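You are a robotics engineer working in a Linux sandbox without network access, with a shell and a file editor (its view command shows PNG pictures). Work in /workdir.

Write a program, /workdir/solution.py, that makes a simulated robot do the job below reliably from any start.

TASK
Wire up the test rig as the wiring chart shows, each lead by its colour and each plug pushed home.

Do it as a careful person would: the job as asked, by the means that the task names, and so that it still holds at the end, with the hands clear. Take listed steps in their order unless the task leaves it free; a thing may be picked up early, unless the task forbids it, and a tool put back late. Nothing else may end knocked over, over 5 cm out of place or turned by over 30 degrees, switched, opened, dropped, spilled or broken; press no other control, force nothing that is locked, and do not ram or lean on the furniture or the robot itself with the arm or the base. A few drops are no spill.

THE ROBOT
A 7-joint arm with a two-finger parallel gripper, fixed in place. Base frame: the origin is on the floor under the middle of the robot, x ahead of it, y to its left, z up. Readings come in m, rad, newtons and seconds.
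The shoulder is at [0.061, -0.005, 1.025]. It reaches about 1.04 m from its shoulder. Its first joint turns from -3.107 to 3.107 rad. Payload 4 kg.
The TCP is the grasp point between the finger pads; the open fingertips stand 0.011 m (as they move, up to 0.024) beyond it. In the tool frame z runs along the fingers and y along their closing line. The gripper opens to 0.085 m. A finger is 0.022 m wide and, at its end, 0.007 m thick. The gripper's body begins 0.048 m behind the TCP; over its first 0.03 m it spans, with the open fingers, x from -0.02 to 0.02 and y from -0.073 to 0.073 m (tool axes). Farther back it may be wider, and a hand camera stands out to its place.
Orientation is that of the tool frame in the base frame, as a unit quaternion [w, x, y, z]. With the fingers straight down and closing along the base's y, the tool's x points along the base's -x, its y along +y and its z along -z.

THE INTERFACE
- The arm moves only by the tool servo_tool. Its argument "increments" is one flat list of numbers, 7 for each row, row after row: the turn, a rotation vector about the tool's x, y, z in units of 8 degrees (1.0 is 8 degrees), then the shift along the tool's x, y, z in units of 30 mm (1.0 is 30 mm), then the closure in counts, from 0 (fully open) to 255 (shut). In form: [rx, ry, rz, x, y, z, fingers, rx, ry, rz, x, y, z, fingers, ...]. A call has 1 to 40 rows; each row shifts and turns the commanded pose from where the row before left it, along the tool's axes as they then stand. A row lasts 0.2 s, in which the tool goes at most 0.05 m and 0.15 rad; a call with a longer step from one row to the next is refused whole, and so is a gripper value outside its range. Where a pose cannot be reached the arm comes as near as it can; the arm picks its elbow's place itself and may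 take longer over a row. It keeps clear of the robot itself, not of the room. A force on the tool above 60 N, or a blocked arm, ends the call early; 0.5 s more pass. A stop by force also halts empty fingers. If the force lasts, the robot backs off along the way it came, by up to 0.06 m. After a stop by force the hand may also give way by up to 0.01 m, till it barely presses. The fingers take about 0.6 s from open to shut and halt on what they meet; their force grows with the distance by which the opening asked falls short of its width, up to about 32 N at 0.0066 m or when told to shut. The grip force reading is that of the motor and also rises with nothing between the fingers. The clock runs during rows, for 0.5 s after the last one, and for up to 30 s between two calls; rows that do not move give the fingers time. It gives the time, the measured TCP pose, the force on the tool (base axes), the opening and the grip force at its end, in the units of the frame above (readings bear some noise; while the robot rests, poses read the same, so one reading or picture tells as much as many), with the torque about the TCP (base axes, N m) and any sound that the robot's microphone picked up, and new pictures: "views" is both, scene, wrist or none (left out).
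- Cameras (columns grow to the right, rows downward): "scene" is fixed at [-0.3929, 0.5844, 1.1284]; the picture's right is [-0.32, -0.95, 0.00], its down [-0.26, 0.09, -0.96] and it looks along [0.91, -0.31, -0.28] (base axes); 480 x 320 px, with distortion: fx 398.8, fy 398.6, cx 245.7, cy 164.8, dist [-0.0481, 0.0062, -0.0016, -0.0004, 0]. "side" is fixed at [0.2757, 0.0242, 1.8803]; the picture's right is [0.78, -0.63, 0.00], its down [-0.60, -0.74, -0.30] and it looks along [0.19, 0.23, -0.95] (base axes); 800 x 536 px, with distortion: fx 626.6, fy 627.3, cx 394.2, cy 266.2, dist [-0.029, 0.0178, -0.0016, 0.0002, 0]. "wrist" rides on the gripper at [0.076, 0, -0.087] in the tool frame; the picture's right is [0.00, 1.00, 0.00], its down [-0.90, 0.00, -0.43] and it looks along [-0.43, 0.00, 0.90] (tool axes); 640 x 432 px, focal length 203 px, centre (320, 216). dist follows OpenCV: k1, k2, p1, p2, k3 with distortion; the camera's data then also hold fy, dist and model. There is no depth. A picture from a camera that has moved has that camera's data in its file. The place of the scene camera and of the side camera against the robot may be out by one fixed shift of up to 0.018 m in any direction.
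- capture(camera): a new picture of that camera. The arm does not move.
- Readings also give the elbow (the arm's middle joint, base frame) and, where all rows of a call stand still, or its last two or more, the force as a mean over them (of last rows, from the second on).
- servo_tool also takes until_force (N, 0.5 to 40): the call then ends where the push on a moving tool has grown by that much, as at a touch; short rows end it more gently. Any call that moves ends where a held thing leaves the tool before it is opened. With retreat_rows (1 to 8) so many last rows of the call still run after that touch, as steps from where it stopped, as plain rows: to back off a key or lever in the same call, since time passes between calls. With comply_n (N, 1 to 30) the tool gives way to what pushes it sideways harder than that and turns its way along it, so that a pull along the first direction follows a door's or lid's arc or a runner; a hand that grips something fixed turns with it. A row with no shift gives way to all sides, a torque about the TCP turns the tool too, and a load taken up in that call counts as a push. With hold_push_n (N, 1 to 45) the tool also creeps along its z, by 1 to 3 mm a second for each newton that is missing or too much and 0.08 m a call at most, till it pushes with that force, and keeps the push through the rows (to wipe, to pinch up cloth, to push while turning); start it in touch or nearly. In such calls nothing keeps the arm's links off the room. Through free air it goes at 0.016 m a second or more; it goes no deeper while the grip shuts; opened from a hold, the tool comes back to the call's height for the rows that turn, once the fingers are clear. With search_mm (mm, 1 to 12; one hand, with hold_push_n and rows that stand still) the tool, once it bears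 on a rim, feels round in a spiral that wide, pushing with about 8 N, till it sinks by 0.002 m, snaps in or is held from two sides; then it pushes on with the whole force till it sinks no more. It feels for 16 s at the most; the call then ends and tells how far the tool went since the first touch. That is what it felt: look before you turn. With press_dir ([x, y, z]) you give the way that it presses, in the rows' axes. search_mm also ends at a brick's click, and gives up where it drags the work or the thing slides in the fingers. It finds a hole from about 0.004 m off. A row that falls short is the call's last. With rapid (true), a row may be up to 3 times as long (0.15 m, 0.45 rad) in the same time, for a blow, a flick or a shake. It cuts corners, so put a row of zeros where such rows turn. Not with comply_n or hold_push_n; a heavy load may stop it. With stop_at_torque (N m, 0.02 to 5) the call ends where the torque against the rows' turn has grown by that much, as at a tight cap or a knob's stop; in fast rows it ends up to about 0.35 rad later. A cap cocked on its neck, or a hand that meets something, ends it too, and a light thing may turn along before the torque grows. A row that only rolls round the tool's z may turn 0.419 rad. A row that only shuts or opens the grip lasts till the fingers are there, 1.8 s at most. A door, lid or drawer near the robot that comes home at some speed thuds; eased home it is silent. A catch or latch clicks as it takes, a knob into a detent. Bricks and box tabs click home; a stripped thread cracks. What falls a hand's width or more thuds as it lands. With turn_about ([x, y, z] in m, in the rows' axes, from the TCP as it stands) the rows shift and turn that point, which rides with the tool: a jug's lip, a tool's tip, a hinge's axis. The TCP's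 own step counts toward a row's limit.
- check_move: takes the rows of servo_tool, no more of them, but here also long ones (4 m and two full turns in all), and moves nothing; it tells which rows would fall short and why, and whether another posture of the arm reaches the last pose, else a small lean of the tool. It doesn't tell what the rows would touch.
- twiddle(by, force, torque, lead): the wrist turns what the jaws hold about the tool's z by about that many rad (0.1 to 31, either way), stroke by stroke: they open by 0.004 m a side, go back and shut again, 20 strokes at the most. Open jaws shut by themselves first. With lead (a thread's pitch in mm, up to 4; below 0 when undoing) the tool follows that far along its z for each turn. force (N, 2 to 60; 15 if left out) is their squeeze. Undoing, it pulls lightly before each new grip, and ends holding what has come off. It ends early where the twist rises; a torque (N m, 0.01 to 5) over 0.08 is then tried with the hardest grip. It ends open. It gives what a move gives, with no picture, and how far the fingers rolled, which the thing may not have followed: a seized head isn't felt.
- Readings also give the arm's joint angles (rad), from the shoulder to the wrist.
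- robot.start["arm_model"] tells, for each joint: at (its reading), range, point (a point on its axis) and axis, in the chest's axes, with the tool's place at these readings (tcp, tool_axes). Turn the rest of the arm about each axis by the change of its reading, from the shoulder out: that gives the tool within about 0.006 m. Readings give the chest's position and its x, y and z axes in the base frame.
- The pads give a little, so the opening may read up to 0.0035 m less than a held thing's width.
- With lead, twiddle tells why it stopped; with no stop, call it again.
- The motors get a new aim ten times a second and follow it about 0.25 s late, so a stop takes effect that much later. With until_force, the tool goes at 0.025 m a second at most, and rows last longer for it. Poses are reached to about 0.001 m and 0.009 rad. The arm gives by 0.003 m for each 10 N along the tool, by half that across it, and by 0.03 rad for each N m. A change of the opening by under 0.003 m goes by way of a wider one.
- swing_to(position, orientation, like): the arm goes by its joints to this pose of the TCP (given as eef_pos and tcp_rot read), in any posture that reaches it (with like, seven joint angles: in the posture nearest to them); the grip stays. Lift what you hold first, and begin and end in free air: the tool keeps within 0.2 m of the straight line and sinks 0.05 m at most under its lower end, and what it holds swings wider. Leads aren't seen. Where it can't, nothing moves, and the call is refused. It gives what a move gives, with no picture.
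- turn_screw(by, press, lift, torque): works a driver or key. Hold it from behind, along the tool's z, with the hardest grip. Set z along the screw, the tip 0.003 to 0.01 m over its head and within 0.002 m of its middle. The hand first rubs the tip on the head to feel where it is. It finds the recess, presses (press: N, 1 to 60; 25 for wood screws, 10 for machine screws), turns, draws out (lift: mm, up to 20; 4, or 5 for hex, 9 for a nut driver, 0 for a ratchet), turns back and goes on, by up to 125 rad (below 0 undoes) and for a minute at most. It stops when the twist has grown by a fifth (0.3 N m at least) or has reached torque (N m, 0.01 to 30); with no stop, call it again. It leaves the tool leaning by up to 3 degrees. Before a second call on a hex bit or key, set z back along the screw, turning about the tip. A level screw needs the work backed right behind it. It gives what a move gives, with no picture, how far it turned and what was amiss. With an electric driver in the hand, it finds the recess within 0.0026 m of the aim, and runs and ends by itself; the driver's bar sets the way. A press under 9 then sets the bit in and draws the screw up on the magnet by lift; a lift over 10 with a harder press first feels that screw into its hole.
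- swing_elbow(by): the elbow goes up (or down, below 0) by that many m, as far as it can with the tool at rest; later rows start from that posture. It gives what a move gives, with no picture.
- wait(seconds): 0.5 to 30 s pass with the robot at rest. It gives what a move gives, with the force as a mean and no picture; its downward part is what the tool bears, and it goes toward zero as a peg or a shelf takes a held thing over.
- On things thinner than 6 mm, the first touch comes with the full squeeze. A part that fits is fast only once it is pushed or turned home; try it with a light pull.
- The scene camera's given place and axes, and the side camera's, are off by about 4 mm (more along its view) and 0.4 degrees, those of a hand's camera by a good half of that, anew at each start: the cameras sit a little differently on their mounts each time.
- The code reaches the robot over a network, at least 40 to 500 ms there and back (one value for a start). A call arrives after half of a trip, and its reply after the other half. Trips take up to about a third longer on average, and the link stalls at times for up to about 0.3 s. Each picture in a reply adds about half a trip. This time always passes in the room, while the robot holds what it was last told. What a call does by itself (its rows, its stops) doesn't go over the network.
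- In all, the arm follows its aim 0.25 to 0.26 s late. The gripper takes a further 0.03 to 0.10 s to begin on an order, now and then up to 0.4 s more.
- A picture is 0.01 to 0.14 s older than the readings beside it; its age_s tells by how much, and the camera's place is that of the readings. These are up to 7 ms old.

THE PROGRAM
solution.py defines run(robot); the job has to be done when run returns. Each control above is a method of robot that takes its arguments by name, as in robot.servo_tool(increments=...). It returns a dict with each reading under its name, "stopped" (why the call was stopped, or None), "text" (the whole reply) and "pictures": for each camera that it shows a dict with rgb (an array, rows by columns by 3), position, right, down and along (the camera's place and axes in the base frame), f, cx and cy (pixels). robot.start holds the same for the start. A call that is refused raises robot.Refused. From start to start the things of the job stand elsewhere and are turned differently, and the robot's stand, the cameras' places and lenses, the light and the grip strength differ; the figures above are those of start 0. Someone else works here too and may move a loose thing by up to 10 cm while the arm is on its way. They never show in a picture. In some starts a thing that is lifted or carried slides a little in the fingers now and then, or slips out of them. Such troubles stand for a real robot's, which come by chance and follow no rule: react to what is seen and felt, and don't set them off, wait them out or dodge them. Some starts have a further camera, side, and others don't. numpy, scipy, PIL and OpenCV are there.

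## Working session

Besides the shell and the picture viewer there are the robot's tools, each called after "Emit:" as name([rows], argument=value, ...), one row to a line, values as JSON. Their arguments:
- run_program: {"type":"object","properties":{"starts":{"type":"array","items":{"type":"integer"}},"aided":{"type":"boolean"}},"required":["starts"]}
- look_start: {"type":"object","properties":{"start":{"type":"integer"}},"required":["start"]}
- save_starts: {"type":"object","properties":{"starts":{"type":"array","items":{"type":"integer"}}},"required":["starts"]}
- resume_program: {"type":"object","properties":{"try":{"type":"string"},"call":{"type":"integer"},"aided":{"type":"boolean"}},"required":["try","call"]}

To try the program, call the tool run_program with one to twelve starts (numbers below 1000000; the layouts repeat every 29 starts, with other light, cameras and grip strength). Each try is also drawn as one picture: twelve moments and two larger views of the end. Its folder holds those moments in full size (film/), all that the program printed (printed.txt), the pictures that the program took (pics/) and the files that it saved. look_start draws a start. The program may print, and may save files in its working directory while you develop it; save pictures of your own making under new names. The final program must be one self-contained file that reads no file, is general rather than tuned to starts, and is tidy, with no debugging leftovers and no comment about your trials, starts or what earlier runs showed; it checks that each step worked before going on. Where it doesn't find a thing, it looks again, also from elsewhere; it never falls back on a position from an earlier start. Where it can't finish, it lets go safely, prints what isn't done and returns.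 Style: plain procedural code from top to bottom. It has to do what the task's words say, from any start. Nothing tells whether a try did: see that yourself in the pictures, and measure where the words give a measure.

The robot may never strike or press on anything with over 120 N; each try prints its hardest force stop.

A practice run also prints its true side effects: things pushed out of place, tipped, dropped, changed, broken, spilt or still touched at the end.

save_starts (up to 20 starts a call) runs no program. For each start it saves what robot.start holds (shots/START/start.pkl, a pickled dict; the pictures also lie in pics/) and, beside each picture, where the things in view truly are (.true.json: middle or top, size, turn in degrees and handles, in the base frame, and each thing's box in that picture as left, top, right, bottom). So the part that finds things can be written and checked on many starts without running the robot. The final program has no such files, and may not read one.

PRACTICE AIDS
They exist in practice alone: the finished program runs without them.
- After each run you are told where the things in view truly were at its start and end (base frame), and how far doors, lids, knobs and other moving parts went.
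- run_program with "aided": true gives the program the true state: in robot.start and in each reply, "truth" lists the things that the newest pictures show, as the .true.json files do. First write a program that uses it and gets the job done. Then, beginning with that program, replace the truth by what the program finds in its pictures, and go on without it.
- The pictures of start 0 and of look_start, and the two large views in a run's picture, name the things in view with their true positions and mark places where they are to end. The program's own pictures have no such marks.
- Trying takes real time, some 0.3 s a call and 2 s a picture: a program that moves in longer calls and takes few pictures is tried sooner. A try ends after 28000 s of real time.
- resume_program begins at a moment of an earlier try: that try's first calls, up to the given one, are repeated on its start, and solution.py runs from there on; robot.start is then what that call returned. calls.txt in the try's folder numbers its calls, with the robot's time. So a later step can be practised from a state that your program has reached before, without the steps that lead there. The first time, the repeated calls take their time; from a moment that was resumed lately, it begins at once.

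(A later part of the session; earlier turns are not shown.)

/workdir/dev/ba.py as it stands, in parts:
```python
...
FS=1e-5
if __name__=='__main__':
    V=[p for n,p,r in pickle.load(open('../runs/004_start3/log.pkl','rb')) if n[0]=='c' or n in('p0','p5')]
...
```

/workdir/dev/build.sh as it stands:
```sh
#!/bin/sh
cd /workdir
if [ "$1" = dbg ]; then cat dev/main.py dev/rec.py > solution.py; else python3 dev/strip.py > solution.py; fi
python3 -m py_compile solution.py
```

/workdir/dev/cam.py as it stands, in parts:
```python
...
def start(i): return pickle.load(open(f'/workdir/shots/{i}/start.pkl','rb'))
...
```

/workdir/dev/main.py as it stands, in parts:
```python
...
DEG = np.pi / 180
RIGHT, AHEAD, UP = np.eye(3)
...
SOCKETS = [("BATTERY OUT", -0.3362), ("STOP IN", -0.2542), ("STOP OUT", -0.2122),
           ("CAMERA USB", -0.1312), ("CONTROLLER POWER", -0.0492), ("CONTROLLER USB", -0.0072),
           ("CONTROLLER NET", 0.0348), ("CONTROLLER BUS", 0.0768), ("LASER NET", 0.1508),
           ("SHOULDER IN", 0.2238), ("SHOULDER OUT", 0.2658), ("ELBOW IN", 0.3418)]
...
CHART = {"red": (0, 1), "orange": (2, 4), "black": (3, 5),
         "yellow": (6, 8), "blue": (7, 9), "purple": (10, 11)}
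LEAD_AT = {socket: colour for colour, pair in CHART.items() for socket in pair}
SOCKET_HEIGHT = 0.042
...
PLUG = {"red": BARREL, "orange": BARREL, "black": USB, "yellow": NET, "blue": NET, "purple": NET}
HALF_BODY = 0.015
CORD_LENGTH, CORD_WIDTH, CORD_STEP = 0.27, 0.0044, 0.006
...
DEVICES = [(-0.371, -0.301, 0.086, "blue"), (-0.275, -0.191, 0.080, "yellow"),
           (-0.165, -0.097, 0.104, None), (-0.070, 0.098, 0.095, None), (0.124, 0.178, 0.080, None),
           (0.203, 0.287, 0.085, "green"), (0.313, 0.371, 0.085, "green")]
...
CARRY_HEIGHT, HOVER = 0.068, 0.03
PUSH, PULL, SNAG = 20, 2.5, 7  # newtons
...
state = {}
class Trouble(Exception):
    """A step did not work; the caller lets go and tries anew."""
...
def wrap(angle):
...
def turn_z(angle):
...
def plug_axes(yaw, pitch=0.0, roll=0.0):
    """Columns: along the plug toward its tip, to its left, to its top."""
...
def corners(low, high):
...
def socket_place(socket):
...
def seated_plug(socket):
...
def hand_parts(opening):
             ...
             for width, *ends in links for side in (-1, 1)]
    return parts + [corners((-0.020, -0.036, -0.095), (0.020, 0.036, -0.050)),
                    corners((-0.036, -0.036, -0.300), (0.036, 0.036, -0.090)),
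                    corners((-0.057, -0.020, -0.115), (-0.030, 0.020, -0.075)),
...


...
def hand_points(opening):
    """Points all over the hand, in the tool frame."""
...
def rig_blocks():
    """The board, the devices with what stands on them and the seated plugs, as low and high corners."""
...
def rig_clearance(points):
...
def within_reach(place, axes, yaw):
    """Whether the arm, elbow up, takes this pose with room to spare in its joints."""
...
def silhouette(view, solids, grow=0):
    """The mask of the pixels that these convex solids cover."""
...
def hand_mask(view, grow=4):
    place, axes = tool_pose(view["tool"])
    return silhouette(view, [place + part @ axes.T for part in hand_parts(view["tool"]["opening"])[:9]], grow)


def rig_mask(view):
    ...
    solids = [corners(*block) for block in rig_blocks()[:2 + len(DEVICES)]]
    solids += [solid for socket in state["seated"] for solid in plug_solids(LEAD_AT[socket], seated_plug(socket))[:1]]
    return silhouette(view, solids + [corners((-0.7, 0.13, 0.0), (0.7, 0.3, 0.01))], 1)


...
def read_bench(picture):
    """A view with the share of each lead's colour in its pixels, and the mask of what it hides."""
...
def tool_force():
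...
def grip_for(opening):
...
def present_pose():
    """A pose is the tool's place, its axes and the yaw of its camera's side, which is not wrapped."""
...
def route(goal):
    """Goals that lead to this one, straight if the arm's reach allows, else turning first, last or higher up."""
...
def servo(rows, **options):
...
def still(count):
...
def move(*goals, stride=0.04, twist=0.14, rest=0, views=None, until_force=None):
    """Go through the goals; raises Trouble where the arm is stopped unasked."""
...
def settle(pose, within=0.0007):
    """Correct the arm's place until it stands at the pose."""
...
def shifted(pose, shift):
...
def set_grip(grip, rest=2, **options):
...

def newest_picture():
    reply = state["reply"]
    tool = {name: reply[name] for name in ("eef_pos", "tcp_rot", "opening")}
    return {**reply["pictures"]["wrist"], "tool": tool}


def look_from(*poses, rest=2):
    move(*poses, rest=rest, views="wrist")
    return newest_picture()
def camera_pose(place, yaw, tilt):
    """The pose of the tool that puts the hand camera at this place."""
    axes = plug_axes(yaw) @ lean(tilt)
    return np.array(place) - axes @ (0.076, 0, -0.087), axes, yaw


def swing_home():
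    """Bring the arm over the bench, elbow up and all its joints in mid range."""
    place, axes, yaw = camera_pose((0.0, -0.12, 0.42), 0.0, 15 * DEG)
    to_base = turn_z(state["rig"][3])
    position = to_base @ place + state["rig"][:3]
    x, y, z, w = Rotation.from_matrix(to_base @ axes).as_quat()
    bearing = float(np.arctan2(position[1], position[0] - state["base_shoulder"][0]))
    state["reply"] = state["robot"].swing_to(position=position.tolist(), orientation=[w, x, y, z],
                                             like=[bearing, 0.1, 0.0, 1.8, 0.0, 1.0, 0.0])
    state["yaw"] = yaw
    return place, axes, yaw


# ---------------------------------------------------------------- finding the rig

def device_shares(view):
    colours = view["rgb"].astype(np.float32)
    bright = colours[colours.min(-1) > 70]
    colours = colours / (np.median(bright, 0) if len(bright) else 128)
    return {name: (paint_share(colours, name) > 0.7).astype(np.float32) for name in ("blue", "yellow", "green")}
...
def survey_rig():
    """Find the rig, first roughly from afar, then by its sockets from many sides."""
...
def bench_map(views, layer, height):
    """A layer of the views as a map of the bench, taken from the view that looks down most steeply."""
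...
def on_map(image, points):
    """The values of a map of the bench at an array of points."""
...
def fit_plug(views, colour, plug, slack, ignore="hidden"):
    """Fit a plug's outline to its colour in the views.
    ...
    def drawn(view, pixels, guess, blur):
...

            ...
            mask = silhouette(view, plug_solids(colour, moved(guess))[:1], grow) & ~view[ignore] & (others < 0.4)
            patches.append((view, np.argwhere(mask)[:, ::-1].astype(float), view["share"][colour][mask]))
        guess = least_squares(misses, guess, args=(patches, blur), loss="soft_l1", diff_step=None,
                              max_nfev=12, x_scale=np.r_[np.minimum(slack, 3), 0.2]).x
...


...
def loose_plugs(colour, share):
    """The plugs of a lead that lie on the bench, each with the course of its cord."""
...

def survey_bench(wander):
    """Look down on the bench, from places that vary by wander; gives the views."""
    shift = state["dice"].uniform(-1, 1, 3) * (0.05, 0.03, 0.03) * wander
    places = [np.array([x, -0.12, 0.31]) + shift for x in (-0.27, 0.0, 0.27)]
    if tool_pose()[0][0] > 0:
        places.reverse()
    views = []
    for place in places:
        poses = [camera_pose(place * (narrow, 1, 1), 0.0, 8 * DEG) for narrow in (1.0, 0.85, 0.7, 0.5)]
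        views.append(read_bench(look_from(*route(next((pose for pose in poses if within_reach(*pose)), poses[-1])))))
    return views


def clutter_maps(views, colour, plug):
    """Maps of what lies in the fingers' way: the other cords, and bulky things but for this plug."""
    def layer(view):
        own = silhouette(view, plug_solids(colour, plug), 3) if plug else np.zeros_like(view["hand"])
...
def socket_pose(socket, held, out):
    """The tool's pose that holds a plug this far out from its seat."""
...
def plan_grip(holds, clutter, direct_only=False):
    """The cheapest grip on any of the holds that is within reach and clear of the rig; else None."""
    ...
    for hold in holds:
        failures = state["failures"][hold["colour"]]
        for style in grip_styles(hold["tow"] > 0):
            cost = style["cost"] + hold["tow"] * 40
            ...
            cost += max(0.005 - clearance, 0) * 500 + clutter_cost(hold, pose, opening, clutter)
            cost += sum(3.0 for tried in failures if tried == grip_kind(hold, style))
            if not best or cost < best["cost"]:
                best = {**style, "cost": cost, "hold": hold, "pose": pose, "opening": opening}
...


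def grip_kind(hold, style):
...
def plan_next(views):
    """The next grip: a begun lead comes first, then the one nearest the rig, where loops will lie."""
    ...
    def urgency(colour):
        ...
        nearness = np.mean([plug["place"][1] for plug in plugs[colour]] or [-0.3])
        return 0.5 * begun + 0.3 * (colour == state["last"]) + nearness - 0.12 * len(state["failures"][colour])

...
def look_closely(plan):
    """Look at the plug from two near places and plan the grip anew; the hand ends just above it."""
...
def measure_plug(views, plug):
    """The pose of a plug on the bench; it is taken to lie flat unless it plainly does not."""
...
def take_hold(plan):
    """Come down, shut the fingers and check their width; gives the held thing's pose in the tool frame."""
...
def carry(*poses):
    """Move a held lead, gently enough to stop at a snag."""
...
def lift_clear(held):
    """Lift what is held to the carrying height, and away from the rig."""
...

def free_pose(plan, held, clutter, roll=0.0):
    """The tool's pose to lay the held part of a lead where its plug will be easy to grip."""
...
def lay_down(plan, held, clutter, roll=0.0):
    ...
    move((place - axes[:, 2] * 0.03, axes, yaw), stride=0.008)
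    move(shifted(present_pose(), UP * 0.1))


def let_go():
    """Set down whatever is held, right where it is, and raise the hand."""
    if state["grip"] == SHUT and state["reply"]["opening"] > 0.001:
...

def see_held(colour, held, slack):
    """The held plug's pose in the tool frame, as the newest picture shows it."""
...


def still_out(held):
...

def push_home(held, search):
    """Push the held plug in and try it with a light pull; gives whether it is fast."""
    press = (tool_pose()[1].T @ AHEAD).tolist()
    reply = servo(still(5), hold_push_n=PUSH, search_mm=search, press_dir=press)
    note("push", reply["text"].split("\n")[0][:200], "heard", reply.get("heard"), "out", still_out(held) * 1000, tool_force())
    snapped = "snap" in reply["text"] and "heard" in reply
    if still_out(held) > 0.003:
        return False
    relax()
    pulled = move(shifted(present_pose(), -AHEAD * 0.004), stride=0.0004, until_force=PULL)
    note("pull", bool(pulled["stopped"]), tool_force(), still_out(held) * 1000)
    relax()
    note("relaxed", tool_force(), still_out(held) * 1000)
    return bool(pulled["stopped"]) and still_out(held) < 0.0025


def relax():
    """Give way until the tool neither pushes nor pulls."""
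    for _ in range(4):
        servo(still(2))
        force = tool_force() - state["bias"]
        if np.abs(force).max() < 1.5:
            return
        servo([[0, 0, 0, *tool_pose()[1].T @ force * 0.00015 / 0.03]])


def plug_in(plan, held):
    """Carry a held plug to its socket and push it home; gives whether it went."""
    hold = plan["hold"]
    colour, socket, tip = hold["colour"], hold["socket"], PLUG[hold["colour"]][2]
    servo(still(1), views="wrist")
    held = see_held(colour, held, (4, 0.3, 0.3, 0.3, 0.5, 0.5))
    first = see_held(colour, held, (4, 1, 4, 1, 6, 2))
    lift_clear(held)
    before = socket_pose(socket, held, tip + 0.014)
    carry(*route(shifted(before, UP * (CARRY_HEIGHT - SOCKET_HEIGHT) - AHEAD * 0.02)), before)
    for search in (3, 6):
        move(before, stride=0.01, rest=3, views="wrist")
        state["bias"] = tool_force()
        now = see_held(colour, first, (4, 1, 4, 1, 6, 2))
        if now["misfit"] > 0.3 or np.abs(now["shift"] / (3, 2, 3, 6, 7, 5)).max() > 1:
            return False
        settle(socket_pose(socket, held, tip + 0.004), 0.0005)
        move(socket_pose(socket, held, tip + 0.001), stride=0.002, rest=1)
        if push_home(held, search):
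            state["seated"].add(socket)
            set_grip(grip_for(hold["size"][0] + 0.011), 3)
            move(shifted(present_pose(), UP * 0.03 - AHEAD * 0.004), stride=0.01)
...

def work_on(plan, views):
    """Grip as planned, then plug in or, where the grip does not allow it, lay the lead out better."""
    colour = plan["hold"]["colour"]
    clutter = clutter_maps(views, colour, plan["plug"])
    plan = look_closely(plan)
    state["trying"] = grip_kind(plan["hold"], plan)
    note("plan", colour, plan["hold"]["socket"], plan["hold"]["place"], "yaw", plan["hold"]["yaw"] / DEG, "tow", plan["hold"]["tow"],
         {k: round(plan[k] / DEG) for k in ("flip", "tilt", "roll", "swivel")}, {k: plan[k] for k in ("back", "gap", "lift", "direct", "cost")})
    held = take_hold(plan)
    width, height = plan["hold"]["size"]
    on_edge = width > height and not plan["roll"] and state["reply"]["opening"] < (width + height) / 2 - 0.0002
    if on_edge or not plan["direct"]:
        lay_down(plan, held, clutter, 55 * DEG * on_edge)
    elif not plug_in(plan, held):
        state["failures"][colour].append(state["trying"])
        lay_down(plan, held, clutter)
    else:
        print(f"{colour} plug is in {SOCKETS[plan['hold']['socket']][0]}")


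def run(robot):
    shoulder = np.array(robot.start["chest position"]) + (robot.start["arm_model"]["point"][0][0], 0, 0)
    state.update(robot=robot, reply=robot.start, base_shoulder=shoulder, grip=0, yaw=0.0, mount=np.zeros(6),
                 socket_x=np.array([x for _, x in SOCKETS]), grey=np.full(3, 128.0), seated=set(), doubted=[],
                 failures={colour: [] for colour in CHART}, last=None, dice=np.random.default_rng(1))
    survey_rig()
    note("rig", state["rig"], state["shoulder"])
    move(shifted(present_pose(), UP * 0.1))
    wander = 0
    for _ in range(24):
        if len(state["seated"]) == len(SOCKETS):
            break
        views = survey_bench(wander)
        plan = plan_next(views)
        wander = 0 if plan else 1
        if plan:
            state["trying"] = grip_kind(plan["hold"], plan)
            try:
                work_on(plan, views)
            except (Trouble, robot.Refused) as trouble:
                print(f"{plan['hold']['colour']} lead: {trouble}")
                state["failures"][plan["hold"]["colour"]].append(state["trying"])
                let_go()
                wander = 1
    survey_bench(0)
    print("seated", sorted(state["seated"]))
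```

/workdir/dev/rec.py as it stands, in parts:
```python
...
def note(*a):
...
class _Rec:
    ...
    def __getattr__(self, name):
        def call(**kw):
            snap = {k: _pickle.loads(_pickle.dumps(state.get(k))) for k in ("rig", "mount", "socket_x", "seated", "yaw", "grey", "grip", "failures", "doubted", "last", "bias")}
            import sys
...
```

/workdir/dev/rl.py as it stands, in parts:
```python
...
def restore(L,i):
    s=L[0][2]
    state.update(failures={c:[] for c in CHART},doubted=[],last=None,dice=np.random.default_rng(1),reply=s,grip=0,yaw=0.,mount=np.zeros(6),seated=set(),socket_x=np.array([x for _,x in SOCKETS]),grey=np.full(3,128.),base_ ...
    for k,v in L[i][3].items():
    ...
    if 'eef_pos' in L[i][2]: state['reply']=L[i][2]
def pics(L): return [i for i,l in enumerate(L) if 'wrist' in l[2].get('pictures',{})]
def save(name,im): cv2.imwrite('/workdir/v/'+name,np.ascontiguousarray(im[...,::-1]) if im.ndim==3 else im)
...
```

```bash
cd /workdir/dev; cat > ed.py <<'E'
import re
P='/workdir/dev/main.py'
class Ed:
    def __enter__(s): s.t=open(P).read(); return s
    def __exit__(s,e,*a):
        if e is None: open(P,'w').write(s.t)
    def rep(s,a,b):
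        assert s.t.count(a)==1,(s.t.count(a),a); s.t=s.t.replace(a,b)
    def span(s,name):
        m=re.search(r'^(@[^\n]*\n)?def '+name+r'\(.*?(?=^(?:def |@|# ---)|\Z)',s.t,re.S|re.M); assert m,name; return m
    def fn(s,name,new):
        m=s.span(name); s.t=s.t[:m.start()]+(new.strip('\n')+'\n\n\n' if new.strip() else '')+s.t[m.end():]; s.t=s.t.rstrip()+'\n'
    def after(s,name,new):
        m=s.span(name); s.t=s.t[:m.end()].rstrip()+'\n\n\n'+new.strip('\n')+'\n\n\n'+s.t[m.end():]; s.t=s.t.rstrip()+'\n'
E
python3 - <<'E'
from ed import Ed
with Ed() as e:
    e.fn('tool_pose','''
def base_pose(reply):
    w, x, y, z = reply["tcp_rot"]
    return np.array(reply["eef_pos"]), Rotation.from_quat([x, y, z, w]).as_matrix()


def tool_pose(reply=None):
    place, axes = base_pose(reply or state["reply"])
    to_rig = turn_z(-state["rig"][3])
    return to_rig @ (place - state["rig"][:3]), to_rig @ axes
''')
    e.fn('newest_picture','''
def newest_picture():
    """The hand camera's picture, placed by the tool's readings so that an offset in them cancels."""
    reply = state["reply"]
    place, axes = base_pose(reply)
    tool = {name: reply[name] for name in ("eef_pos", "tcp_rot", "opening")}
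    return {**reply["pictures"]["wrist"], "position": place + axes @ state["camera"], "tool": tool}
''')
    e.rep('axes @ (0.076, 0, -0.087), axes, yaw','axes @ state["camera"], axes, yaw')
    e.fn('swing_home','''
def swing_home():
    """Bring the arm over the bench, elbow up and all its joints in mid range."""
    place, axes, yaw = camera_pose((0.0, -0.12, 0.42), 0.0, 15 * DEG)
    swing(place, axes)
    return place, axes, yaw


def swing(place, axes):
    """Go by the joints to a pose that faces the rig, in the posture with the elbow straight up."""
    to_base = turn_z(state["rig"][3])
    position = to_base @ place + state["rig"][:3]
    x, y, z, w = Rotation.from_matrix(to_base @ axes).as_quat()
    bearing = float(np.arctan2(position[1], position[0] - state["base_shoulder"][0]))
    roll = float(wrap(state["rig"][3] + np.pi / 2 - bearing))
    state["reply"] = state["robot"].swing_to(position=position.tolist(), orientation=[w, x, y, z],
                                             like=[bearing, 0.2, 0.0, 1.9, 0.0, 0.9, roll])
    state["yaw"] = 0.0
''')
    e.fn('survey_bench','''
def survey_bench(wander):
    """Look down on the bench, from places that vary by wander; gives the views."""
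    shift = state["dice"].uniform(-1, 1, 3) * (0.05, 0.03, 0.03) * wander
    places = [np.array([x, -0.12, 0.31]) + shift for x in (-0.27, 0.0, 0.27)]
    if tool_pose()[0][0] > 0:
        places.reverse()
    views = []
    for place in places:
        poses = [camera_pose(place * (narrow, 1, 1), 0.0, 8 * DEG) for narrow in (1.0, 0.85, 0.7, 0.5)]
        pose = next((pose for pose in poses if within_reach(*pose)), poses[-1])
        views.append(read_bench(look_from(*route(pose))))
    if abs(state["reply"]["joint angles"][2]) > 0.5:
        swing(*pose[:2])
    return views
''')
    # black threshold
    e.rep('''            patches.append((view, np.argwhere(mask)[:, ::-1].astype(float), view["share"][colour][mask]))
''','''            pixels = np.argwhere(mask)[:, ::-1].astype(float)
            seen = view["share"][colour][mask]
            if colour == "black" and len(pixels):
                seen = black_share(view["rgb"][mask].mean(-1), drawn(view, pixels, guess, 0.9) > 0.5)
            patches.append((view, pixels, seen))
''')
    e.after('plug_solids','''
def black_share(values, inside):
    """Tell a black plug from its shadow by the levels inside and around its outline."""
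    if min(inside.sum(), (~inside).sum()) < 20:
        return np.zeros_like(values)
    around = np.percentile(values[~inside], 40)
    plug = min(np.percentile(values[inside], 60), 0.8 * around)
    return np.clip(0.5 + 1.5 * ((plug + around) / 2 - values) / (around - plug + 1), 0, 1)
''')
    e.rep('''        failures = state["failures"][hold["colour"]]
''','''        failed, setbacks = state["failed_grips"][hold["colour"]], state["setbacks"][hold["colour"]]
''')
    e.rep('''            cost += sum(3.0 for tried in failures if tried == grip_kind(hold, style))
''','''            cost += 3 * failed.count(grip_kind(hold, style)) + state["dice"].random() * min(setbacks / 2, 2)
''')
    e.rep('0.12 * len(state["failures"][colour])','0.12 * state["setbacks"][colour]')
    e.fn('free_pose','''
def free_spots(hold, clutter):
    """Places and turns for the held part of a lead, the nearest and least crowded first."""
    crowd = cv2.GaussianBlur(np.maximum(clutter["cords"], clutter["bulky"]), (0, 0), 13)
    end = hold.get("end", hold["place"][:2])
    wanted = 0.0 if hold["tow"] else np.clip(hold["yaw"], -60 * DEG, 60 * DEG) - hold["yaw"]
    spots = []
    for x, y, turn in itertools.product(np.arange(-0.40, 0.41, 0.015), np.arange(-0.23, -0.09, 0.015),
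                                        {0.0, wanted / 2, wanted}):
        spot = np.array([x, y])
        way = np.linalg.norm(spot - end)
        if not hold["tow"] + (0.05 if hold["tow"] else 0.015) < way < hold["tow"] + 0.25:
            continue
        if hold["anchor"] is not None:
            boot = spot - plug_axes(hold["yaw"] + turn)[:2, 0] * 0.025 * (not hold["tow"])
            if np.linalg.norm(boot - socket_place(hold["anchor"])[:2] - (0, -0.04)) > 0.8 * CORD_LENGTH - hold["tow"]:
                continue
        landing = spot + (end - spot) * hold["tow"] / way
        toward = np.linalg.norm(spot - socket_place(hold["socket"])[:2] - (0, -0.12))
        cost = 8 * way + 4 * toward + 100 * max(landing[1] + 0.09, 0) + abs(wanted - turn)
        spots.append((cost + 25 * on_map(crowd, np.array([spot, landing])).sum(), x, y, turn))
    return [(np.array([x, y, hold["size"][1] / 2]), turn) for _, x, y, turn in sorted(spots)]


def free_pose(plan, held, clutter, roll):
    """The tool's pose to lay the held part of a lead where its plug will be easy to grip."""
    hold, (_, axes, yaw) = plan["hold"], plan["pose"]
    poses = []
    for (spot, turn), side in itertools.product(free_spots(hold, clutter), state["dice"].permutation([-1, 1])):
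        turned = turn_z(turn) @ axes
        laid = Rotation.from_rotvec(turned @ held["axes"][:, 0] * side * roll).as_matrix() @ turned
        place = spot + UP * (0.003 if roll else 0.001) - laid @ held["place"]
        points = place + hand_points(plan["opening"]) @ laid.T
        pose = (place + UP * max(0.0015 - points[:, 2].min(), 0), laid, yaw + turn)
        if not within_reach(*pose) or rig_clearance(points) < 0.01:
            continue
        then = {**hold, "place": spot, "axes": plug_axes(hold["yaw"] + turn), "yaw": hold["yaw"] + turn}
        regrip = None if hold["tow"] else plan_grip([then], clutter, direct_only=True)
        poses.append((regrip["cost"] if regrip else 99, len(poses), pose))
        if hold["tow"] or poses[-1][0] < 3 or len(poses) > 150:
            break
    if not poses:
        raise Trouble("there is no free place for the lead")
    return min(poses)[2]
''')
    e.rep('''    move(shifted(present_pose(), UP * 0.1))


def let_go''','''    move(shifted(present_pose(), UP * 0.1))
    state["failed_grips"][plan["hold"]["colour"]].clear()


def let_go''')
    e.fn('see_held','''
def see_held(colour, held):
    """The held plug's pose in the tool frame, by the newest picture; None where it has slid too far."""
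    view = read_bench(newest_picture())
    place, axes = tool_pose()
    cases = silhouette(view, [corners(*block) for block in rig_blocks()[:2 + len(DEVICES)]], 1)
    view["hidden"] = cases | (hand_mask(view, 2) & (colour == "black"))
    fit = {"place": place + axes @ held["place"], "axes": axes @ held["axes"]}
    for _ in range(2):
        fit = fit_plug([view], colour, fit, (5, 1, 0.02, 0.1, 0.1, 1))
    seen = {"place": axes.T @ (fit["place"] - place), "axes": axes.T @ fit["axes"]}
    slid = (seen["place"] - held["place"]) @ held["axes"]
    note("held", colour, slid * 1000, fit["misfit"])
    return seen if fit["misfit"] < 0.25 and -0.004 < slid[0] < 0.008 else None
''')
    e.fn('push_home','''
def push_home(held, search):
    """Feel the held plug into its socket, try it with a light pull and push it home; gives whether it is."""
    reply = servo(still(5), hold_push_n=PUSH, search_mm=search, press_dir=(tool_pose()[1].T @ AHEAD).tolist())
    note("push", reply["stopped"], reply.get("the tool went since the first touch"), "heard", reply.get("heard"), "out", still_out(held) * 1000, tool_force())
    if still_out(held) > 0.006:
        return False
    for _ in range(2):
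        move(shifted(present_pose(), AHEAD * 0.010), stride=0.001, until_force=PUSH - 5)
        depth = still_out(held)
        note("firm", depth * 1000, state["reply"].get("heard"), tool_force())
        servo(still(1))
        if depth < 0.003 and move(shifted(present_pose(), -AHEAD * 0.005), stride=0.0004, until_force=PULL)["stopped"]:
            note("pulled", still_out(held) * 1000, tool_force())
            if still_out(held) < depth + 0.0015:
                move(shifted(present_pose(), AHEAD * 0.005), stride=0.001, until_force=PULL * 2)
                note("home", still_out(held) * 1000, tool_force())
                return True
    return False


def leave_seated(socket):
    state["seated"].add(socket)
    set_grip(grip_for(PLUG[LEAD_AT[socket]][0] + 0.011), 3)
    move(shifted(present_pose(), UP * 0.03 - AHEAD * 0.004), shifted(present_pose(), UP * 0.11 - AHEAD * 0.03),
         stride=0.02)
    print(f"the {LEAD_AT[socket]} plug is in {SOCKETS[socket][0]}")
''')
    e.fn('relax','')
    e.fn('plug_in','''
def plug_in(plan, held):
    """Carry a held plug to its socket and push it home; gives whether it went."""
    colour, socket = plan["hold"]["colour"], plan["hold"]["socket"]
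    tip = PLUG[colour][2]
    lift_clear(held)
    before = socket_pose(socket, held, tip + 0.022)
    carry(*route(shifted(before, UP * (CARRY_HEIGHT - SOCKET_HEIGHT) - AHEAD * 0.012)), before)
    for search in (3, 7):
        move(before, stride=0.01, rest=2, views="wrist")
        seen = see_held(colour, held)
        if not seen:
            return False
        move(socket_pose(socket, seen, tip + 0.005), stride=0.006, rest=1)
        settle(socket_pose(socket, seen, tip + 0.002), 0.0006)
        if push_home(seen, search):
            leave_seated(socket)
            return True
        move(shifted(present_pose(), -AHEAD * max(tip + 0.008 - still_out(seen), 0)), stride=0.002)
    return False
''')
    e.fn('work_on','''
def work_on(plan, views):
    """Grip as planned, then plug in or, where the grip does not allow it, lay the lead out better."""
    colour = plan["hold"]["colour"]
    clutter = clutter_maps(views, colour, plan["plug"])
    plan = look_closely(plan)
    state["failed_grips"][colour].append(grip_kind(plan["hold"], plan))
    note("plan", colour, plan["hold"]["socket"], plan["hold"]["place"], "yaw", round(plan["hold"]["yaw"] / DEG), "tow", plan["hold"]["tow"],
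         *[f"{k} {round(plan[k] / DEG)}" for k in ("flip", "tilt", "roll", "swivel") if plan[k]], *[f"{k} {plan[k] * 1000}" for k in ("back", "gap", "lift")], "cost", plan["cost"], "DIRECT" if plan["direct"] else "STAGE")
    held = take_hold(plan)
    width, height = plan["hold"]["size"]
    on_edge = width > height and not plan["roll"] and state["reply"]["opening"] < (width + height) / 2
    if on_edge or not plan["direct"]:
        note("lay down", "on edge" * on_edge)
        lay_down(plan, held, clutter, 55 * DEG * on_edge)
    elif not plug_in(plan, held):
        print(f"the {colour} plug did not go in; taking a new grip")
        state["setbacks"][colour] += 1
        lay_down(plan, held, clutter)


def check_seats():
    """Look along the row of plugs; gives how far each stands out of its socket, or None where it is gone."""
    views = []
    for x in np.linspace(-0.32, 0.32, 7) * (-1 if tool_pose()[0][0] > 0 else 1):
        poses = [camera_pose((x, -0.055, 0.20), 0.0, tilt * DEG) for tilt in (20, 30, 10)]
        views.append(read_bench(look_from(*route(next((pose for pose in poses if within_reach(*pose)), poses[0])))))
        cases = [corners(*block) for block in rig_blocks()[:2 + len(DEVICES)]]
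        views[-1]["hidden"] = views[-1]["hand"] | silhouette(views[-1], cases, 1)
    gaps = {}
    for socket in sorted(state["seated"]):
        fit = seated_plug(socket)
        nearest = sorted(views, key=lambda view: abs(view["place"][0] - fit["place"][0]))[:2]
        for _ in range(2):
            fit = fit_plug(nearest, LEAD_AT[socket], fit, (5, 0.3, 0.3, 0.1, 0.1, 0.1))
        gaps[socket] = -fit["place"][1] - HALF_BODY if fit["misfit"] < 0.4 else None
        note("seat", socket, (-fit["place"][1] - HALF_BODY) * 1000, fit["misfit"])
    return gaps
''')
    e.fn('run','''
def run(robot):
    place, axes = base_pose(robot.start)
    state.update(robot=robot, reply=robot.start, grip=0, yaw=0.0, mount=np.zeros(6), grey=np.full(3, 128.0),
                 camera=axes.T @ (robot.start["pictures"]["wrist"]["position"] - place),
                 base_shoulder=np.array(robot.start["chest position"]) + RIGHT * robot.start["arm_model"]["point"][0][0],
                 socket_x=np.array([x for _, x in SOCKETS]), seated=set(), doubted=[], last=None,
                 failed_grips={colour: [] for colour in CHART}, setbacks=dict.fromkeys(CHART, 0),
                 dice=np.random.default_rng(1))
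    survey_rig()
    note("rig", state["rig"], state["shoulder"])
    move(shifted(present_pose(), UP * 0.1))
    wander = 0
    for _ in range(22):
        if len(state["seated"]) == len(SOCKETS):
            break
        views = survey_bench(wander)
        plan = plan_next(views)
        wander = 0 if plan else 1
        if plan:
            try:
                work_on(plan, views)
            except (Trouble, robot.Refused) as trouble:
                print(f"{plan['hold']['colour']} lead: {trouble}")
                state["setbacks"][plan["hold"]["colour"]] += 1
                let_go()
                wander = 1
    check_seats()
    survey_bench(0)
    print("seated", sorted(state["seated"]))
''')
s=open('rec.py').read().replace('"failures", "doubted", "last", "bias"','"failed_grips", "setbacks", "doubted", "last", "camera"');open('rec.py','w').write(s)
s=open('rl.py').read().replace("failures={c:[] for c in CHART},","failed_grips={c:[] for c in CHART},setbacks=dict.fromkeys(CHART,0),camera=np.array([.076,0,-.087]),")
s=s.replace("""    return p
def restore""","""    if 'tool' in p and L[i][3].get('camera') is not None:
        a,b=base_pose(r);p['position']=a+b@L[i][3]['camera']
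    return p
def restore""")
open('rl.py','w').write(s)
E
cat > k6.py <<'E'
from rl import *
for run,I in (('008_start26',(191,211,230)),):
    L=load(run)
    for i in I:
        restore(L,i)
        ov=[j for j in pics(L) if j<i and 'survey_bench' in L[j][3]['where']][-3:]
        views=[read_bench(pic(L,j)) for j in ov]
        shares,_=bench_map(views,lambda v:v['share'],0.008)
        near=[read_bench(pic(L,j)) for j in (i,i+1)]
        p=min(loose_plugs('black',shares['black']),key=lambda p:np.linalg.norm(p['place']-near[1]['place']))
        r=measure_plug(near,p)
        print('   truth',[(turn_z(-state['rig'][3])@(np.array(t['centre'])-state['rig'][:3]),t['tilt']) for t in L[i+1][2]['truth'] if t['name']=='black plug'])
    for i in (201,220,241):
        restore(L,i);state['reply']={**L[i][2],'pictures':{'wrist':pic(L,i)}}
        place,axes=tool_pose()
        t=min([turn_z(-state['rig'][3])@(np.array(t['centre'])-state['rig'][:3]) for t in L[i][2]['truth'] if t['name']=='black plug'],key=lambda q:np.linalg.norm(q-place))
        see_held('black',{'place':axes.T@(t+AHEAD*.0005-place)*(1,0,1),'axes':axes.T@plug_axes(0)})
E
python3 k6.py
```

```text
Traceback (most recent call last):
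  File "/workdir/dev/k6.py", line 6, in <module>
    ov=[j for j in pics(L) if j<i and 'survey_bench' in L[j][3]['where']][-3:]
                                                        ~~~~~~~^^^^^^^^^
KeyError: 'where'
```

```bash
cd /workdir/dev; sed -i "s/^def pics(L): return \[i for i,l in enumerate(L) if /def pics(L): return [i for i,l in enumerate(L) if i>0 and /" rl.py; python3 k6.py
```

```text
measure black [-0.397 -0.278  0.006] 0.05853226798985368 free [ 0.04   0.499 -3.212 -6.749 -7.672 -1.513] 0.0503401336981525 raised False
   truth [(array([-0.398, -0.28 ,  0.006]), 90), (array([-0.085, -0.229,  0.007]), 88)]
measure black [-0.401 -0.228  0.006] 0.12143263382306364 free [ -0.667  -0.334  -3.6   -15.155  -5.239  -0.12 ] 0.07827640195076557 raised False
   truth [(array([-0.402, -0.228,  0.006]), 90), (array([-0.097, -0.241,  0.006]), 89)]
measure black [-0.096 -0.242  0.006] 0.0825330887589383 free [ 0.399  0.024  0.147 -3.011 -5.944 -0.145] 0.08180060424159825 raised False
   truth [(array([-0.401, -0.229,  0.006]), 90), (array([-0.096, -0.242,  0.006]), 89)]
held black [ 0.155 -0.237 -0.001] 0.0
held black [ 0.56  -0.219 -0.001] 0.0009329447522571824
held black [ 0.119 -0.241 -0.001] 0.05565410323413555
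```

```bash
cd /workdir; dev/build.sh dbg
```

```text
(no output)
```

Emit:
run_program(starts=[0,10,12,23,26,1], aided=true)

```text
start 0: the program ran to its end; ended at 846 s after 342 calls; force stops 0; side effects: none; picture: runs/009_start0/film.png
truly, at the start (base frame, m): red lead middle [0.488, 0.351, 0.743]; red plug middle [0.365, 0.452, 0.747], turned 51.0 degrees; red plug middle [0.606, 0.245, 0.747], turned -132.0 degrees; orange lead middle [0.364, 0.512, 0.744]; orange plug middle [0.299, 0.656, 0.747], turned 20.0 degrees; orange plug middle [0.43, 0.368, 0.747], turned -160.0 degrees; black lead middle [0.304, 0.314, 0.743]; black plug middle [0.186, 0.421, 0.746], turned 48.0 degrees; black plug middle [0.421, 0.208, 0.746], turned -132.0 degrees; yellow lead middle [0.7, 0.006, 0.743]; yellow plug middle [0.588, 0.121, 0.747], turned 44.0 degrees; yellow plug middle [0.811, -0.109, 0.747], turned -136.0 degrees; blue lead middle [0.59, -0.011, 0.743]; blue plug middle [0.454, 0.075, 0.747], turned 58.0 degrees; blue plug middle [0.726, -0.097, 0.747], turned -122.0 degrees; purple lead middle [0.652, 0.107, 0.743]
truly, at the end (base frame, m): red lead middle [0.315, 0.471, 0.772]; red plug middle [0.357, 0.548, 0.783], turned -45.0 degrees; red plug middle [0.415, 0.49, 0.783], turned -45.0 degrees; orange lead middle [0.442, 0.352, 0.774]; orange plug middle [0.444, 0.46, 0.782], turned -45.0 degrees; orange plug middle [0.559, 0.345, 0.783], turned -45.0 degrees; black lead middle [0.479, 0.307, 0.776]; black plug middle [0.501, 0.403, 0.783], turned -46.0 degrees; black plug middle [0.589, 0.315, 0.783], turned -45.0 degrees; yellow lead middle [0.608, 0.179, 0.771]; yellow plug middle [0.62, 0.286, 0.782], turned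 -45.0 degrees; yellow plug middle [0.703, 0.204, 0.783], turned -45.0 degrees; blue lead middle [0.649, 0.141, 0.774]; blue plug middle [0.65, 0.257, 0.782], turned -45.0 degrees; blue plug middle [0.754, 0.153, 0.783], turned -44.0 degrees; purple lead middle [0.754, 0.028, 0.771]
seated [0, 1, 2, 3, 4, 5, 6, 7, 8, 9, 10, 11]
real 1154 s, cpu 61 s

start 10: the program ran to its end; ended at 961 s after 342 calls; force stops 0; side effects: none; picture: runs/009_start10/film.png
truly, at the start (base frame, m): red lead middle [0.26, 0.438, 0.743]; red plug middle [0.152, 0.555, 0.747], turned 43.0 degrees; red plug middle [0.367, 0.322, 0.747], turned -137.0 degrees; orange lead middle [0.376, 0.444, 0.743]; orange plug middle [0.24, 0.526, 0.747], turned 59.0 degrees; orange plug middle [0.512, 0.361, 0.747], turned -121.0 degrees; black lead middle [0.211, 0.367, 0.743]; black plug middle [0.077, 0.453, 0.746], turned 57.0 degrees; black plug middle [0.344, 0.281, 0.746], turned -123.0 degrees; yellow lead middle [0.537, 0.261, 0.743]; yellow plug middle [0.401, 0.347, 0.747], turned 58.0 degrees; yellow plug middle [0.673, 0.176, 0.747], turned -122.0 degrees; blue lead middle [0.531, 0.123, 0.743]; blue plug middle [0.405, 0.223, 0.747], turned 52.0 degrees; blue plug middle [0.657, 0.023, 0.747], turned -128.0 degrees; purple lead middle [0.6, 0.171, 0.743]
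truly, at the end (base frame, m): red lead middle [0.213, 0.569, 0.771]; red plug middle [0.251, 0.654, 0.783], turned -45.0 degrees; red plug middle [0.309, 0.596, 0.782], turned -45.0 degrees; orange lead middle [0.336, 0.458, 0.774]; orange plug middle [0.338, 0.566, 0.783], turned -45.0 degrees; orange plug middle [0.454, 0.451, 0.783], turned -45.0 degrees; black lead middle [0.373, 0.413, 0.775]; black plug middle [0.395, 0.509, 0.783], turned -45.0 degrees; black plug middle [0.483, 0.421, 0.783], turned -45.0 degrees; yellow lead middle [0.53, 0.276, 0.772]; yellow plug middle [0.515, 0.391, 0.782], turned -41.0 degrees; yellow plug middle [0.596, 0.309, 0.781], turned -42.0 degrees; blue lead middle [0.543, 0.247, 0.774]; blue plug middle [0.544, 0.363, 0.783], turned -45.0 degrees; blue plug middle [0.648, 0.259, 0.783], turned -45.0 degrees; purple lead middle [0.653, 0.135, 0.762]
purple lead: the lead is caught: stopped in row 10: the force on the tool changed by as much as was asked; the
purple lead: the plug is no longer there
purple lead: the plug is no longer there
seated [0, 1, 2, 3, 4, 5, 6, 7, 8, 9, 10, 11]
real 1232 s, cpu 62 s

start 12: the program ran to its end; ended at 980 s after 379 calls; force stops 0; side effects: none; picture: runs/009_start12/film.png
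truly, at the start (base frame, m): red lead middle [0.266, 0.494, 0.743]; red plug middle [0.162, 0.615, 0.747], turned 41.0 degrees; red plug middle [0.369, 0.373, 0.747], turned -139.0 degrees; orange lead middle [0.461, 0.392, 0.743]; orange plug middle [0.341, 0.496, 0.747], turned 49.0 degrees; orange plug middle [0.582, 0.289, 0.747], turned -131.0 degrees; black lead middle [0.3, 0.222, 0.743]; black plug middle [0.185, 0.331, 0.746], turned 46.0 degrees; black plug middle [0.415, 0.112, 0.746], turned -134.0 degrees; yellow lead middle [0.623, 0.038, 0.743]; yellow plug middle [0.518, 0.159, 0.747], turned 41.0 degrees; yellow plug middle [0.728, -0.083, 0.747], turned -139.0 degrees; blue lead middle [0.565, 0.193, 0.743]; blue plug middle [0.427, 0.277, 0.747], turned 62.0 degrees; blue plug middle [0.709, 0.125, 0.747], turned -118.0 degrees; purple lead middle [0.68, 0.13, 0.743]
truly, at the end (base frame, m): red lead middle [0.283, 0.498, 0.774]; red plug middle [0.321, 0.583, 0.783], turned -45.0 degrees; red plug middle [0.379, 0.525, 0.783], turned -45.0 degrees; orange lead middle [0.406, 0.387, 0.77]; orange plug middle [0.409, 0.495, 0.782], turned -44.0 degrees; orange plug middle [0.524, 0.38, 0.782], turned -47.0 degrees; black lead middle [0.444, 0.342, 0.776]; black plug middle [0.466, 0.438, 0.783], turned -45.0 degrees; black plug middle [0.554, 0.35, 0.783], turned -45.0 degrees; yellow lead middle [0.579, 0.231, 0.807]; yellow plug middle [0.584, 0.322, 0.782], turned -47.0 degrees; yellow plug middle [0.666, 0.239, 0.782], turned -46.0 degrees; blue lead middle [0.66, 0.185, 0.799]; blue plug middle [0.615, 0.291, 0.782], turned -41.0 degrees; blue plug middle [0.718, 0.188, 0.783], turned -45.0 degrees; purple lead middle [0.724, 0.061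, 0.767]
purple lead: the plug is no longer there
purple lead: the plug is no longer there
purple lead: the plug is no longer there
purple lead: the plug is no longer there
purple lead: the plug is no longer there
purple lead: the lead is caught: stopped in row 7: the force on the tool changed by as much as was asked; the 
purple lead: the fingers did not close on the lead alone
seated [0, 1, 2, 3, 4, 5, 6, 7, 8, 9, 10, 11]
real 1351 s, cpu 76 s

start 23: the program ran to its end; ended at 1118 s after 426 calls; force stops 0; side effects: none; picture: runs/009_start23/film.png
truly, at the start (base frame, m): red lead middle [0.408, 0.356, 0.744]; red plug middle [0.3, 0.473, 0.747], turned 44.0 degrees; red plug middle [0.513, 0.237, 0.747], turned -137.0 degrees; orange lead middle [0.341, 0.414, 0.743]; orange plug middle [0.213, 0.505, 0.747], turned 52.0 degrees; orange plug middle [0.473, 0.326, 0.747], turned -125.0 degrees; black lead middle [0.269, 0.261, 0.743]; black plug middle [0.163, 0.378, 0.746], turned 42.0 degrees; black plug middle [0.376, 0.143, 0.746], turned -138.0 degrees; yellow lead middle [0.518, 0.085, 0.744]; yellow plug middle [0.387, 0.178, 0.747], turned 57.0 degrees; yellow plug middle [0.636, -0.023, 0.747], turned -139.0 degrees; blue lead middle [0.496, 0.096, 0.743]; blue plug middle [0.415, 0.231, 0.747], turned 36.0 degrees; blue plug middle [0.584, -0.035, 0.747], turned -139.0 degrees; purple lead middle [0.676, 0.017, 0.743]
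truly, at the end (base frame, m): red lead middle [0.29, 0.42, 0.773]; red plug middle [0.322, 0.512, 0.783], turned -44.0 degrees; red plug middle [0.379, 0.454, 0.783], turned -45.0 degrees; orange lead middle [0.408, 0.318, 0.768]; orange plug middle [0.409, 0.425, 0.783], turned -45.0 degrees; orange plug middle [0.524, 0.31, 0.782], turned -46.0 degrees; black lead middle [0.269, 0.261, 0.743]; black plug middle [0.163, 0.378, 0.746], turned 42.0 degrees; black plug middle [0.374, 0.142, 0.746], turned -140.0 degrees; yellow lead middle [0.581, 0.124, 0.769]; yellow plug middle [0.585, 0.251, 0.783], turned 135.0 degrees; yellow plug middle [0.692, 0.022, 0.747], turned 66.0 degrees; blue lead middle [0.614, 0.107, 0.768]; blue plug middle [0.615, 0.221, 0.782], turned -44.0 degrees; blue plug middle [0.718, 0.118, 0.782], turned -46.0 degrees; purple lead middle [0.719, -0.007, 0.771]
yellow lead: the cord is no longer there
seated [0, 1, 2, 4, 6, 7, 9, 10, 11]
real 1480 s, cpu 132 s

start 26: the program ran to its end; ended at 859 s after 302 calls; force stops 0; side effects: none; picture: runs/009_start26/film.png
truly, at the start (base frame, m): red lead middle [0.332, -0.01, 0.743]; red plug middle [0.384, 0.14, 0.747], turned -19.0 degrees; red plug middle [0.28, -0.16, 0.747], turned 161.0 degrees; orange lead middle [0.469, 0.026, 0.743]; orange plug middle [0.451, 0.184, 0.747], turned 7.0 degrees; orange plug middle [0.487, -0.131, 0.747], turned -173.0 degrees; black lead middle [0.3, 0.04, 0.743]; black plug middle [0.275, 0.197, 0.746], turned 9.0 degrees; black plug middle [0.326, -0.116, 0.747], turned -170.0 degrees; yellow lead middle [0.372, -0.464, 0.743]; yellow plug middle [0.354, -0.304, 0.747], turned 6.0 degrees; yellow plug middle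 [0.39, -0.623, 0.747], turned -174.0 degrees; blue lead middle [0.432, -0.325, 0.744]; blue plug middle [0.381, -0.174, 0.747], turned 19.0 degrees; blue plug middle [0.5, -0.466, 0.747], turned -147.0 degrees; purple lead middle [0.445, -0.458, 0.743]
truly, at the end (base frame, m): red lead middle [0.452, 0.102, 0.774]; red plug middle [0.539, 0.135, 0.783], turned -90.0 degrees; red plug middle [0.539, 0.053, 0.783], turned -90.0 degrees; orange lead middle [0.462, -0.063, 0.774]; orange plug middle [0.539, 0.011, 0.783], turned -90.0 degrees; orange plug middle [0.54, -0.152, 0.782], turned -90.0 degrees; black lead middle [0.456, -0.122, 0.776]; black plug middle [0.539, -0.07, 0.783], turned -91.0 degrees; black plug middle [0.539, -0.194, 0.783], turned -90.0 degrees; yellow lead middle [0.456, -0.303, 0.773]; yellow plug middle [0.541, -0.236, 0.782], turned -90.0 degrees; yellow plug middle [0.541, -0.352, 0.783], turned -90.0 degrees; blue lead middle [0.459, -0.36, 0.773]; blue plug middle [0.541, -0.278, 0.782], turned -90.0 degrees; blue plug middle [0.541, -0.425, 0.783], turned -90.0 degrees; purple lead middle [0.454, -0.513, 0.77]
seated [0, 1, 2, 3, 4, 5, 6, 7, 8, 9, 10, 11]
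real 1104 s, cpu 56 s

start 1: the program ran to its end; ended at 1040 s after 396 calls; force stops 1, the hardest at 60 N; side effects: none; picture: runs/009_start1/film.png
truly, at the start (base frame, m): red lead middle [0.478, 0.197, 0.743]; red plug middle [0.477, 0.356, 0.747], turned 0.0 degrees; red plug middle [0.478, 0.038, 0.747], turned -180.0 degrees; orange lead middle [0.514, 0.011, 0.743]; orange plug middle [0.507, 0.169, 0.747], turned 2.0 degrees; orange plug middle [0.521, -0.148, 0.747], turned -178.0 degrees; black lead middle [0.271, 0.109, 0.743]; black plug middle [0.267, 0.267, 0.746], turned 2.0 degrees; black plug middle [0.275, -0.049, 0.746], turned -178.0 degrees; yellow lead middle [0.493, -0.217, 0.743]; yellow plug middle [0.467, -0.058, 0.747], turned 9.0 degrees; yellow plug middle [0.519, -0.375, 0.747], turned -171.0 degrees; blue lead middle [0.308, -0.349, 0.743]; blue plug middle [0.34, -0.192, 0.747], turned -11.0 degrees; blue plug middle [0.276, -0.506, 0.747], turned 169.0 degrees; purple lead middle [0.467, -0.338, 0.743]
truly, at the end (base frame, m): red lead middle [0.468, 0.181, 0.765]; red plug middle [0.539, 0.236, 0.783], turned -91.0 degrees; red plug middle [0.539, 0.153, 0.783], turned -89.0 degrees; orange lead middle [0.469, 0.045, 0.765]; orange plug middle [0.539, 0.112, 0.782], turned -93.0 degrees; orange plug middle [0.539, -0.051, 0.783], turned -91.0 degrees; black lead middle [0.456, -0.022, 0.775]; black plug middle [0.539, 0.031, 0.783], turned -91.0 degrees; black plug middle [0.539, -0.094, 0.783], turned -90.0 degrees; yellow lead middle [0.41, -0.373, 0.745]; yellow plug middle [0.443, -0.259, 0.747], turned -64.0 degrees; yellow plug middle [0.452, -0.351, 0.747], turned -44.0 degrees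; blue lead middle [0.459, -0.259, 0.774]; blue plug middle [0.541, -0.178, 0.782], turned -90.0 degrees; blue plug middle [0.541, -0.325, 0.783], turned -90.0 degrees; purple lead middle [0.457, -0.416, 0.764]
orange lead: the plug is no longer there
yellow lead: the plug is no longer there
purple lead: the lead is caught: stopped in row 9: the force on the tool changed by as much as was asked; the 
purple lead: the fingers did not close on the lead alone
purple lead: the lead is caught: stopped in row 6: the force on the tool changed by as much as was asked; the 
purple lead: the lead is caught: stopped in row 2: the force on the tool changed by as much as was asked; the 
black lead: the plug is no longer there
seated [0, 1, 2, 3, 4, 5, 6, 7, 8, 9, 10, 11]
real 1364 s, cpu 100 s
```

```bash
cd /workdir/dev; cat > fin.py <<'E'
from rl import *
def omap(L,idx,h=0.008):
    restore(L,idx[0]);state['seated']=set()
    views=[read_bench(pic(L,j)) for j in idx]
    for v in views: v['hidden']=v['hand']
    maps,seen=bench_map(views,lambda v:{k:v['rgb'][...,k] for k in range(3)},h)
    im=np.stack([maps[k] for k in range(3)],-1).astype('u1')
    return np.ascontiguousarray(im[::-1][90:440,200:1200])
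def overviews(L):
    I=[j for j in pics(L) if 'survey_bench' in L[j][3]['where']]
    return [I[k:k+3] for k in range(0,len(I),3)]
if __name__=='__main__':
    tiles=[]
    for a in sys.argv[1:]:
        run,_,ks=a.partition(':');L=load(run);O=overviews(L)
        for k in (ks.split(',') if ks else ['-1']):
            k=int(k);o=O[k] if k<0 else [x for x in O if x[0]<=k][-1]
            im=cv2.resize(omap(L,o),None,fx=.8,fy=.8,interpolation=cv2.INTER_AREA)
            cv2.putText(im,f'{run} #{o[0]}',(2,272),0,.5,(255,255,255));tiles.append(im)
    if len(tiles)%2:tiles.append(tiles[0]*0)
    save('a.png',np.vstack([np.hstack(tiles[k:k+2]) for k in range(0,len(tiles),2)]))
E
python3 fin.py 009_start0 009_start10 009_start12 009_start23 009_start26 009_start1; cd ..; grep -v -E " (measure|firm|pulled|home|held|grip) " runs/009_start1/notes.txt | cut -c1-170 | sed 's/stopped in row 5: //; s/; the commanded pose is now the measured one//'
```

```text
#12 t=39 rig [ 0.554 -0.101  0.74  -1.57 ] [-0.101 -0.495  0.285]
#18 t=59 PRINT orange lead: the plug is no longer there
#25 t=82 plan orange 2 [-0.27  -0.048  0.007] yaw 93 tow 0.0 tilt 36 swivel -20 back 4.0 gap 7.0 lift 5.5 cost 9.1073 DIRECT
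#41 t=116 PRINT the orange plug is in STOP OUT
#47 t=140 plan orange 4 [ 0.01  -0.034  0.007] yaw -51 tow 0.0 tilt 24 swivel 20 back 4.0 gap 7.0 lift 1.5 cost 5.1405 DIRECT
#65 t=177 PRINT the orange plug is in CONTROLLER POWER
#69 t=191 PRINT yellow lead: the plug is no longer there
#76 t=214 plan yellow 6 [-0.038 -0.097  0.007] yaw 106 tow 0.0 tilt 18 back 0.0 gap 7.0 lift 5.5 cost 3.5189 DIRECT
#93 t=250 PRINT the yellow plug is in CONTROLLER NET
#98 t=266 plan yellow 8 [ 0.273 -0.039  0.007] yaw -55 tow 0.0 tilt 30 back 4.0 gap 7.0 lift 1.5 cost 2.2372 DIRECT
#116 t=304 PRINT the yellow plug is in LASER NET
#122 t=323 plan red 1 [-0.139 -0.077  0.007] yaw -89 tow 0.0 tilt 24 back 0.0 gap 7.0 lift 1.5 cost 0.0 DIRECT
#140 t=359 PRINT the red plug is in STOP IN
#145 t=375 plan red 0 [-0.445 -0.076  0.007] yaw 94 tow 0.0 tilt 24 back 0.0 gap 7.0 lift 5.5 cost 3.0659 DIRECT
#161 t=409 PRINT the red plug is in BATTERY OUT
#167 t=427 plan purple 11 [ 0.396 -0.087  0.007] yaw -90 tow 0.0 tilt 24 back 0.0 gap 7.0 lift 1.5 cost 0.0 DIRECT
#185 t=464 PRINT the purple plug is in ELBOW IN
#191 t=481 plan purple 10 [ 0.106 -0.101  0.007] yaw 72 tow 0.0 tilt 24 back 0.0 gap 7.0 lift 1.5 cost 0.0 DIRECT
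#198 t=498 PRINT purple lead: the lead is caught: stopped in row 9: the force on the tool changed by as much as was asked; the commanded pose now lies on the row's line, 
#207 t=526 plan purple 10 [ 0.162 -0.091  0.007] yaw 43 tow 0.0 tilt 24 back 0.0 gap 7.0 lift 5.5 cost 10.9991 DIRECT
#211 t=533 PRINT purple lead: the fingers did not close on the lead alone
#220 t=560 plan purple 10 [ 0.156 -0.083  0.007] yaw 41 tow 0.0 tilt 13 back 0.0 gap 4.0 lift 5.5 cost 13.3231 DIRECT
#227 t=577 PRINT purple lead: the lead is caught: stopped in row 6: the force on the tool changed by as much as was asked; the commanded pose now lies on the row's line, 
#237 t=607 plan purple 10 [ 0.2   -0.068  0.013] yaw 6 tow 0.0 flip 180 tilt 13 back 4.0 gap 7.0 lift 1.5 cost 12.2045 STAGE
#244 t=623 lay down 
#246 t=637 PRINT purple lead: the lead is caught: stopped in row 2: the force on the tool changed by as much as was asked; the commanded pose now lies on the row's line, 
#255 t=668 plan purple 10 [ 0.205 -0.088  0.007] yaw 11 tow 0.0 back 0.0 gap 7.0 lift 5.5 cost 12.9297 STAGE
#259 t=677 lay down 
#270 t=717 plan purple 10 [ 0.296 -0.172  0.007] yaw 26 tow 0.0 tilt 24 back 0.0 gap 7.0 lift 5.5 cost 5.9197 DIRECT
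#287 t=755 PRINT the purple plug is in SHOULDER OUT
#292 t=770 plan blue 7 [ 0.093 -0.215  0.007] yaw 79 tow 0.0 tilt 24 back 0.0 gap 7.0 lift 1.5 cost 0.0 DIRECT
#308 t=807 PRINT the blue plug is in CONTROLLER BUS
#313 t=823 plan blue 9 [ 0.274 -0.239  0.007] yaw -122 tow 0.0 tilt 24 back 0.0 gap 7.0 lift 1.5 cost 0.5801 DIRECT
#331 t=863 PRINT the blue plug is in SHOULDER IN
#337 t=882 plan black 3 [-0.367 -0.287  0.006] yaw 92 tow 0.0 tilt 18 back 0.0 gap 7.0 lift 1.5 cost 0.4286 DIRECT
#354 t=927 PRINT the black plug is in CAMERA USB
#359 t=945 PRINT black lead: the plug is no longer there
#367 t=969 plan black 5 [ 0.01  -0.283  0.006] yaw -138 tow 0.0 tilt 24 back 0.0 gap 7.0 lift 1.5 cost 0.3244 DIRECT
#385 t=1011 PRINT the black plug is in CONTROLLER USB
#392 t=1025 seat 0 -0.1969 0.0
#392 t=1025 seat 1 -0.4997 0.0
#392 t=1025 seat 2 -0.5746 0.0016
#392 t=1025 seat 3 -0.6793 0.0101
#392 t=1025 seat 4 -0.2439 0.0083
#392 t=1025 seat 5 -0.5103 0.0413
#392 t=1025 seat 6 -7.6465 1.0
#392 t=1025 seat 7 -0.472 0.0044
#392 t=1025 seat 8 -8.2551 1.0
#392 t=1025 seat 9 -0.3649 0.0
#392 t=1025 seat 10 -0.3166 0.0044
#392 t=1025 seat 11 -0.6965 0.0
#396 t=1040 PRINT seated [0, 1, 2, 3, 4, 5, 6, 7, 8, 9, 10, 11]
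```

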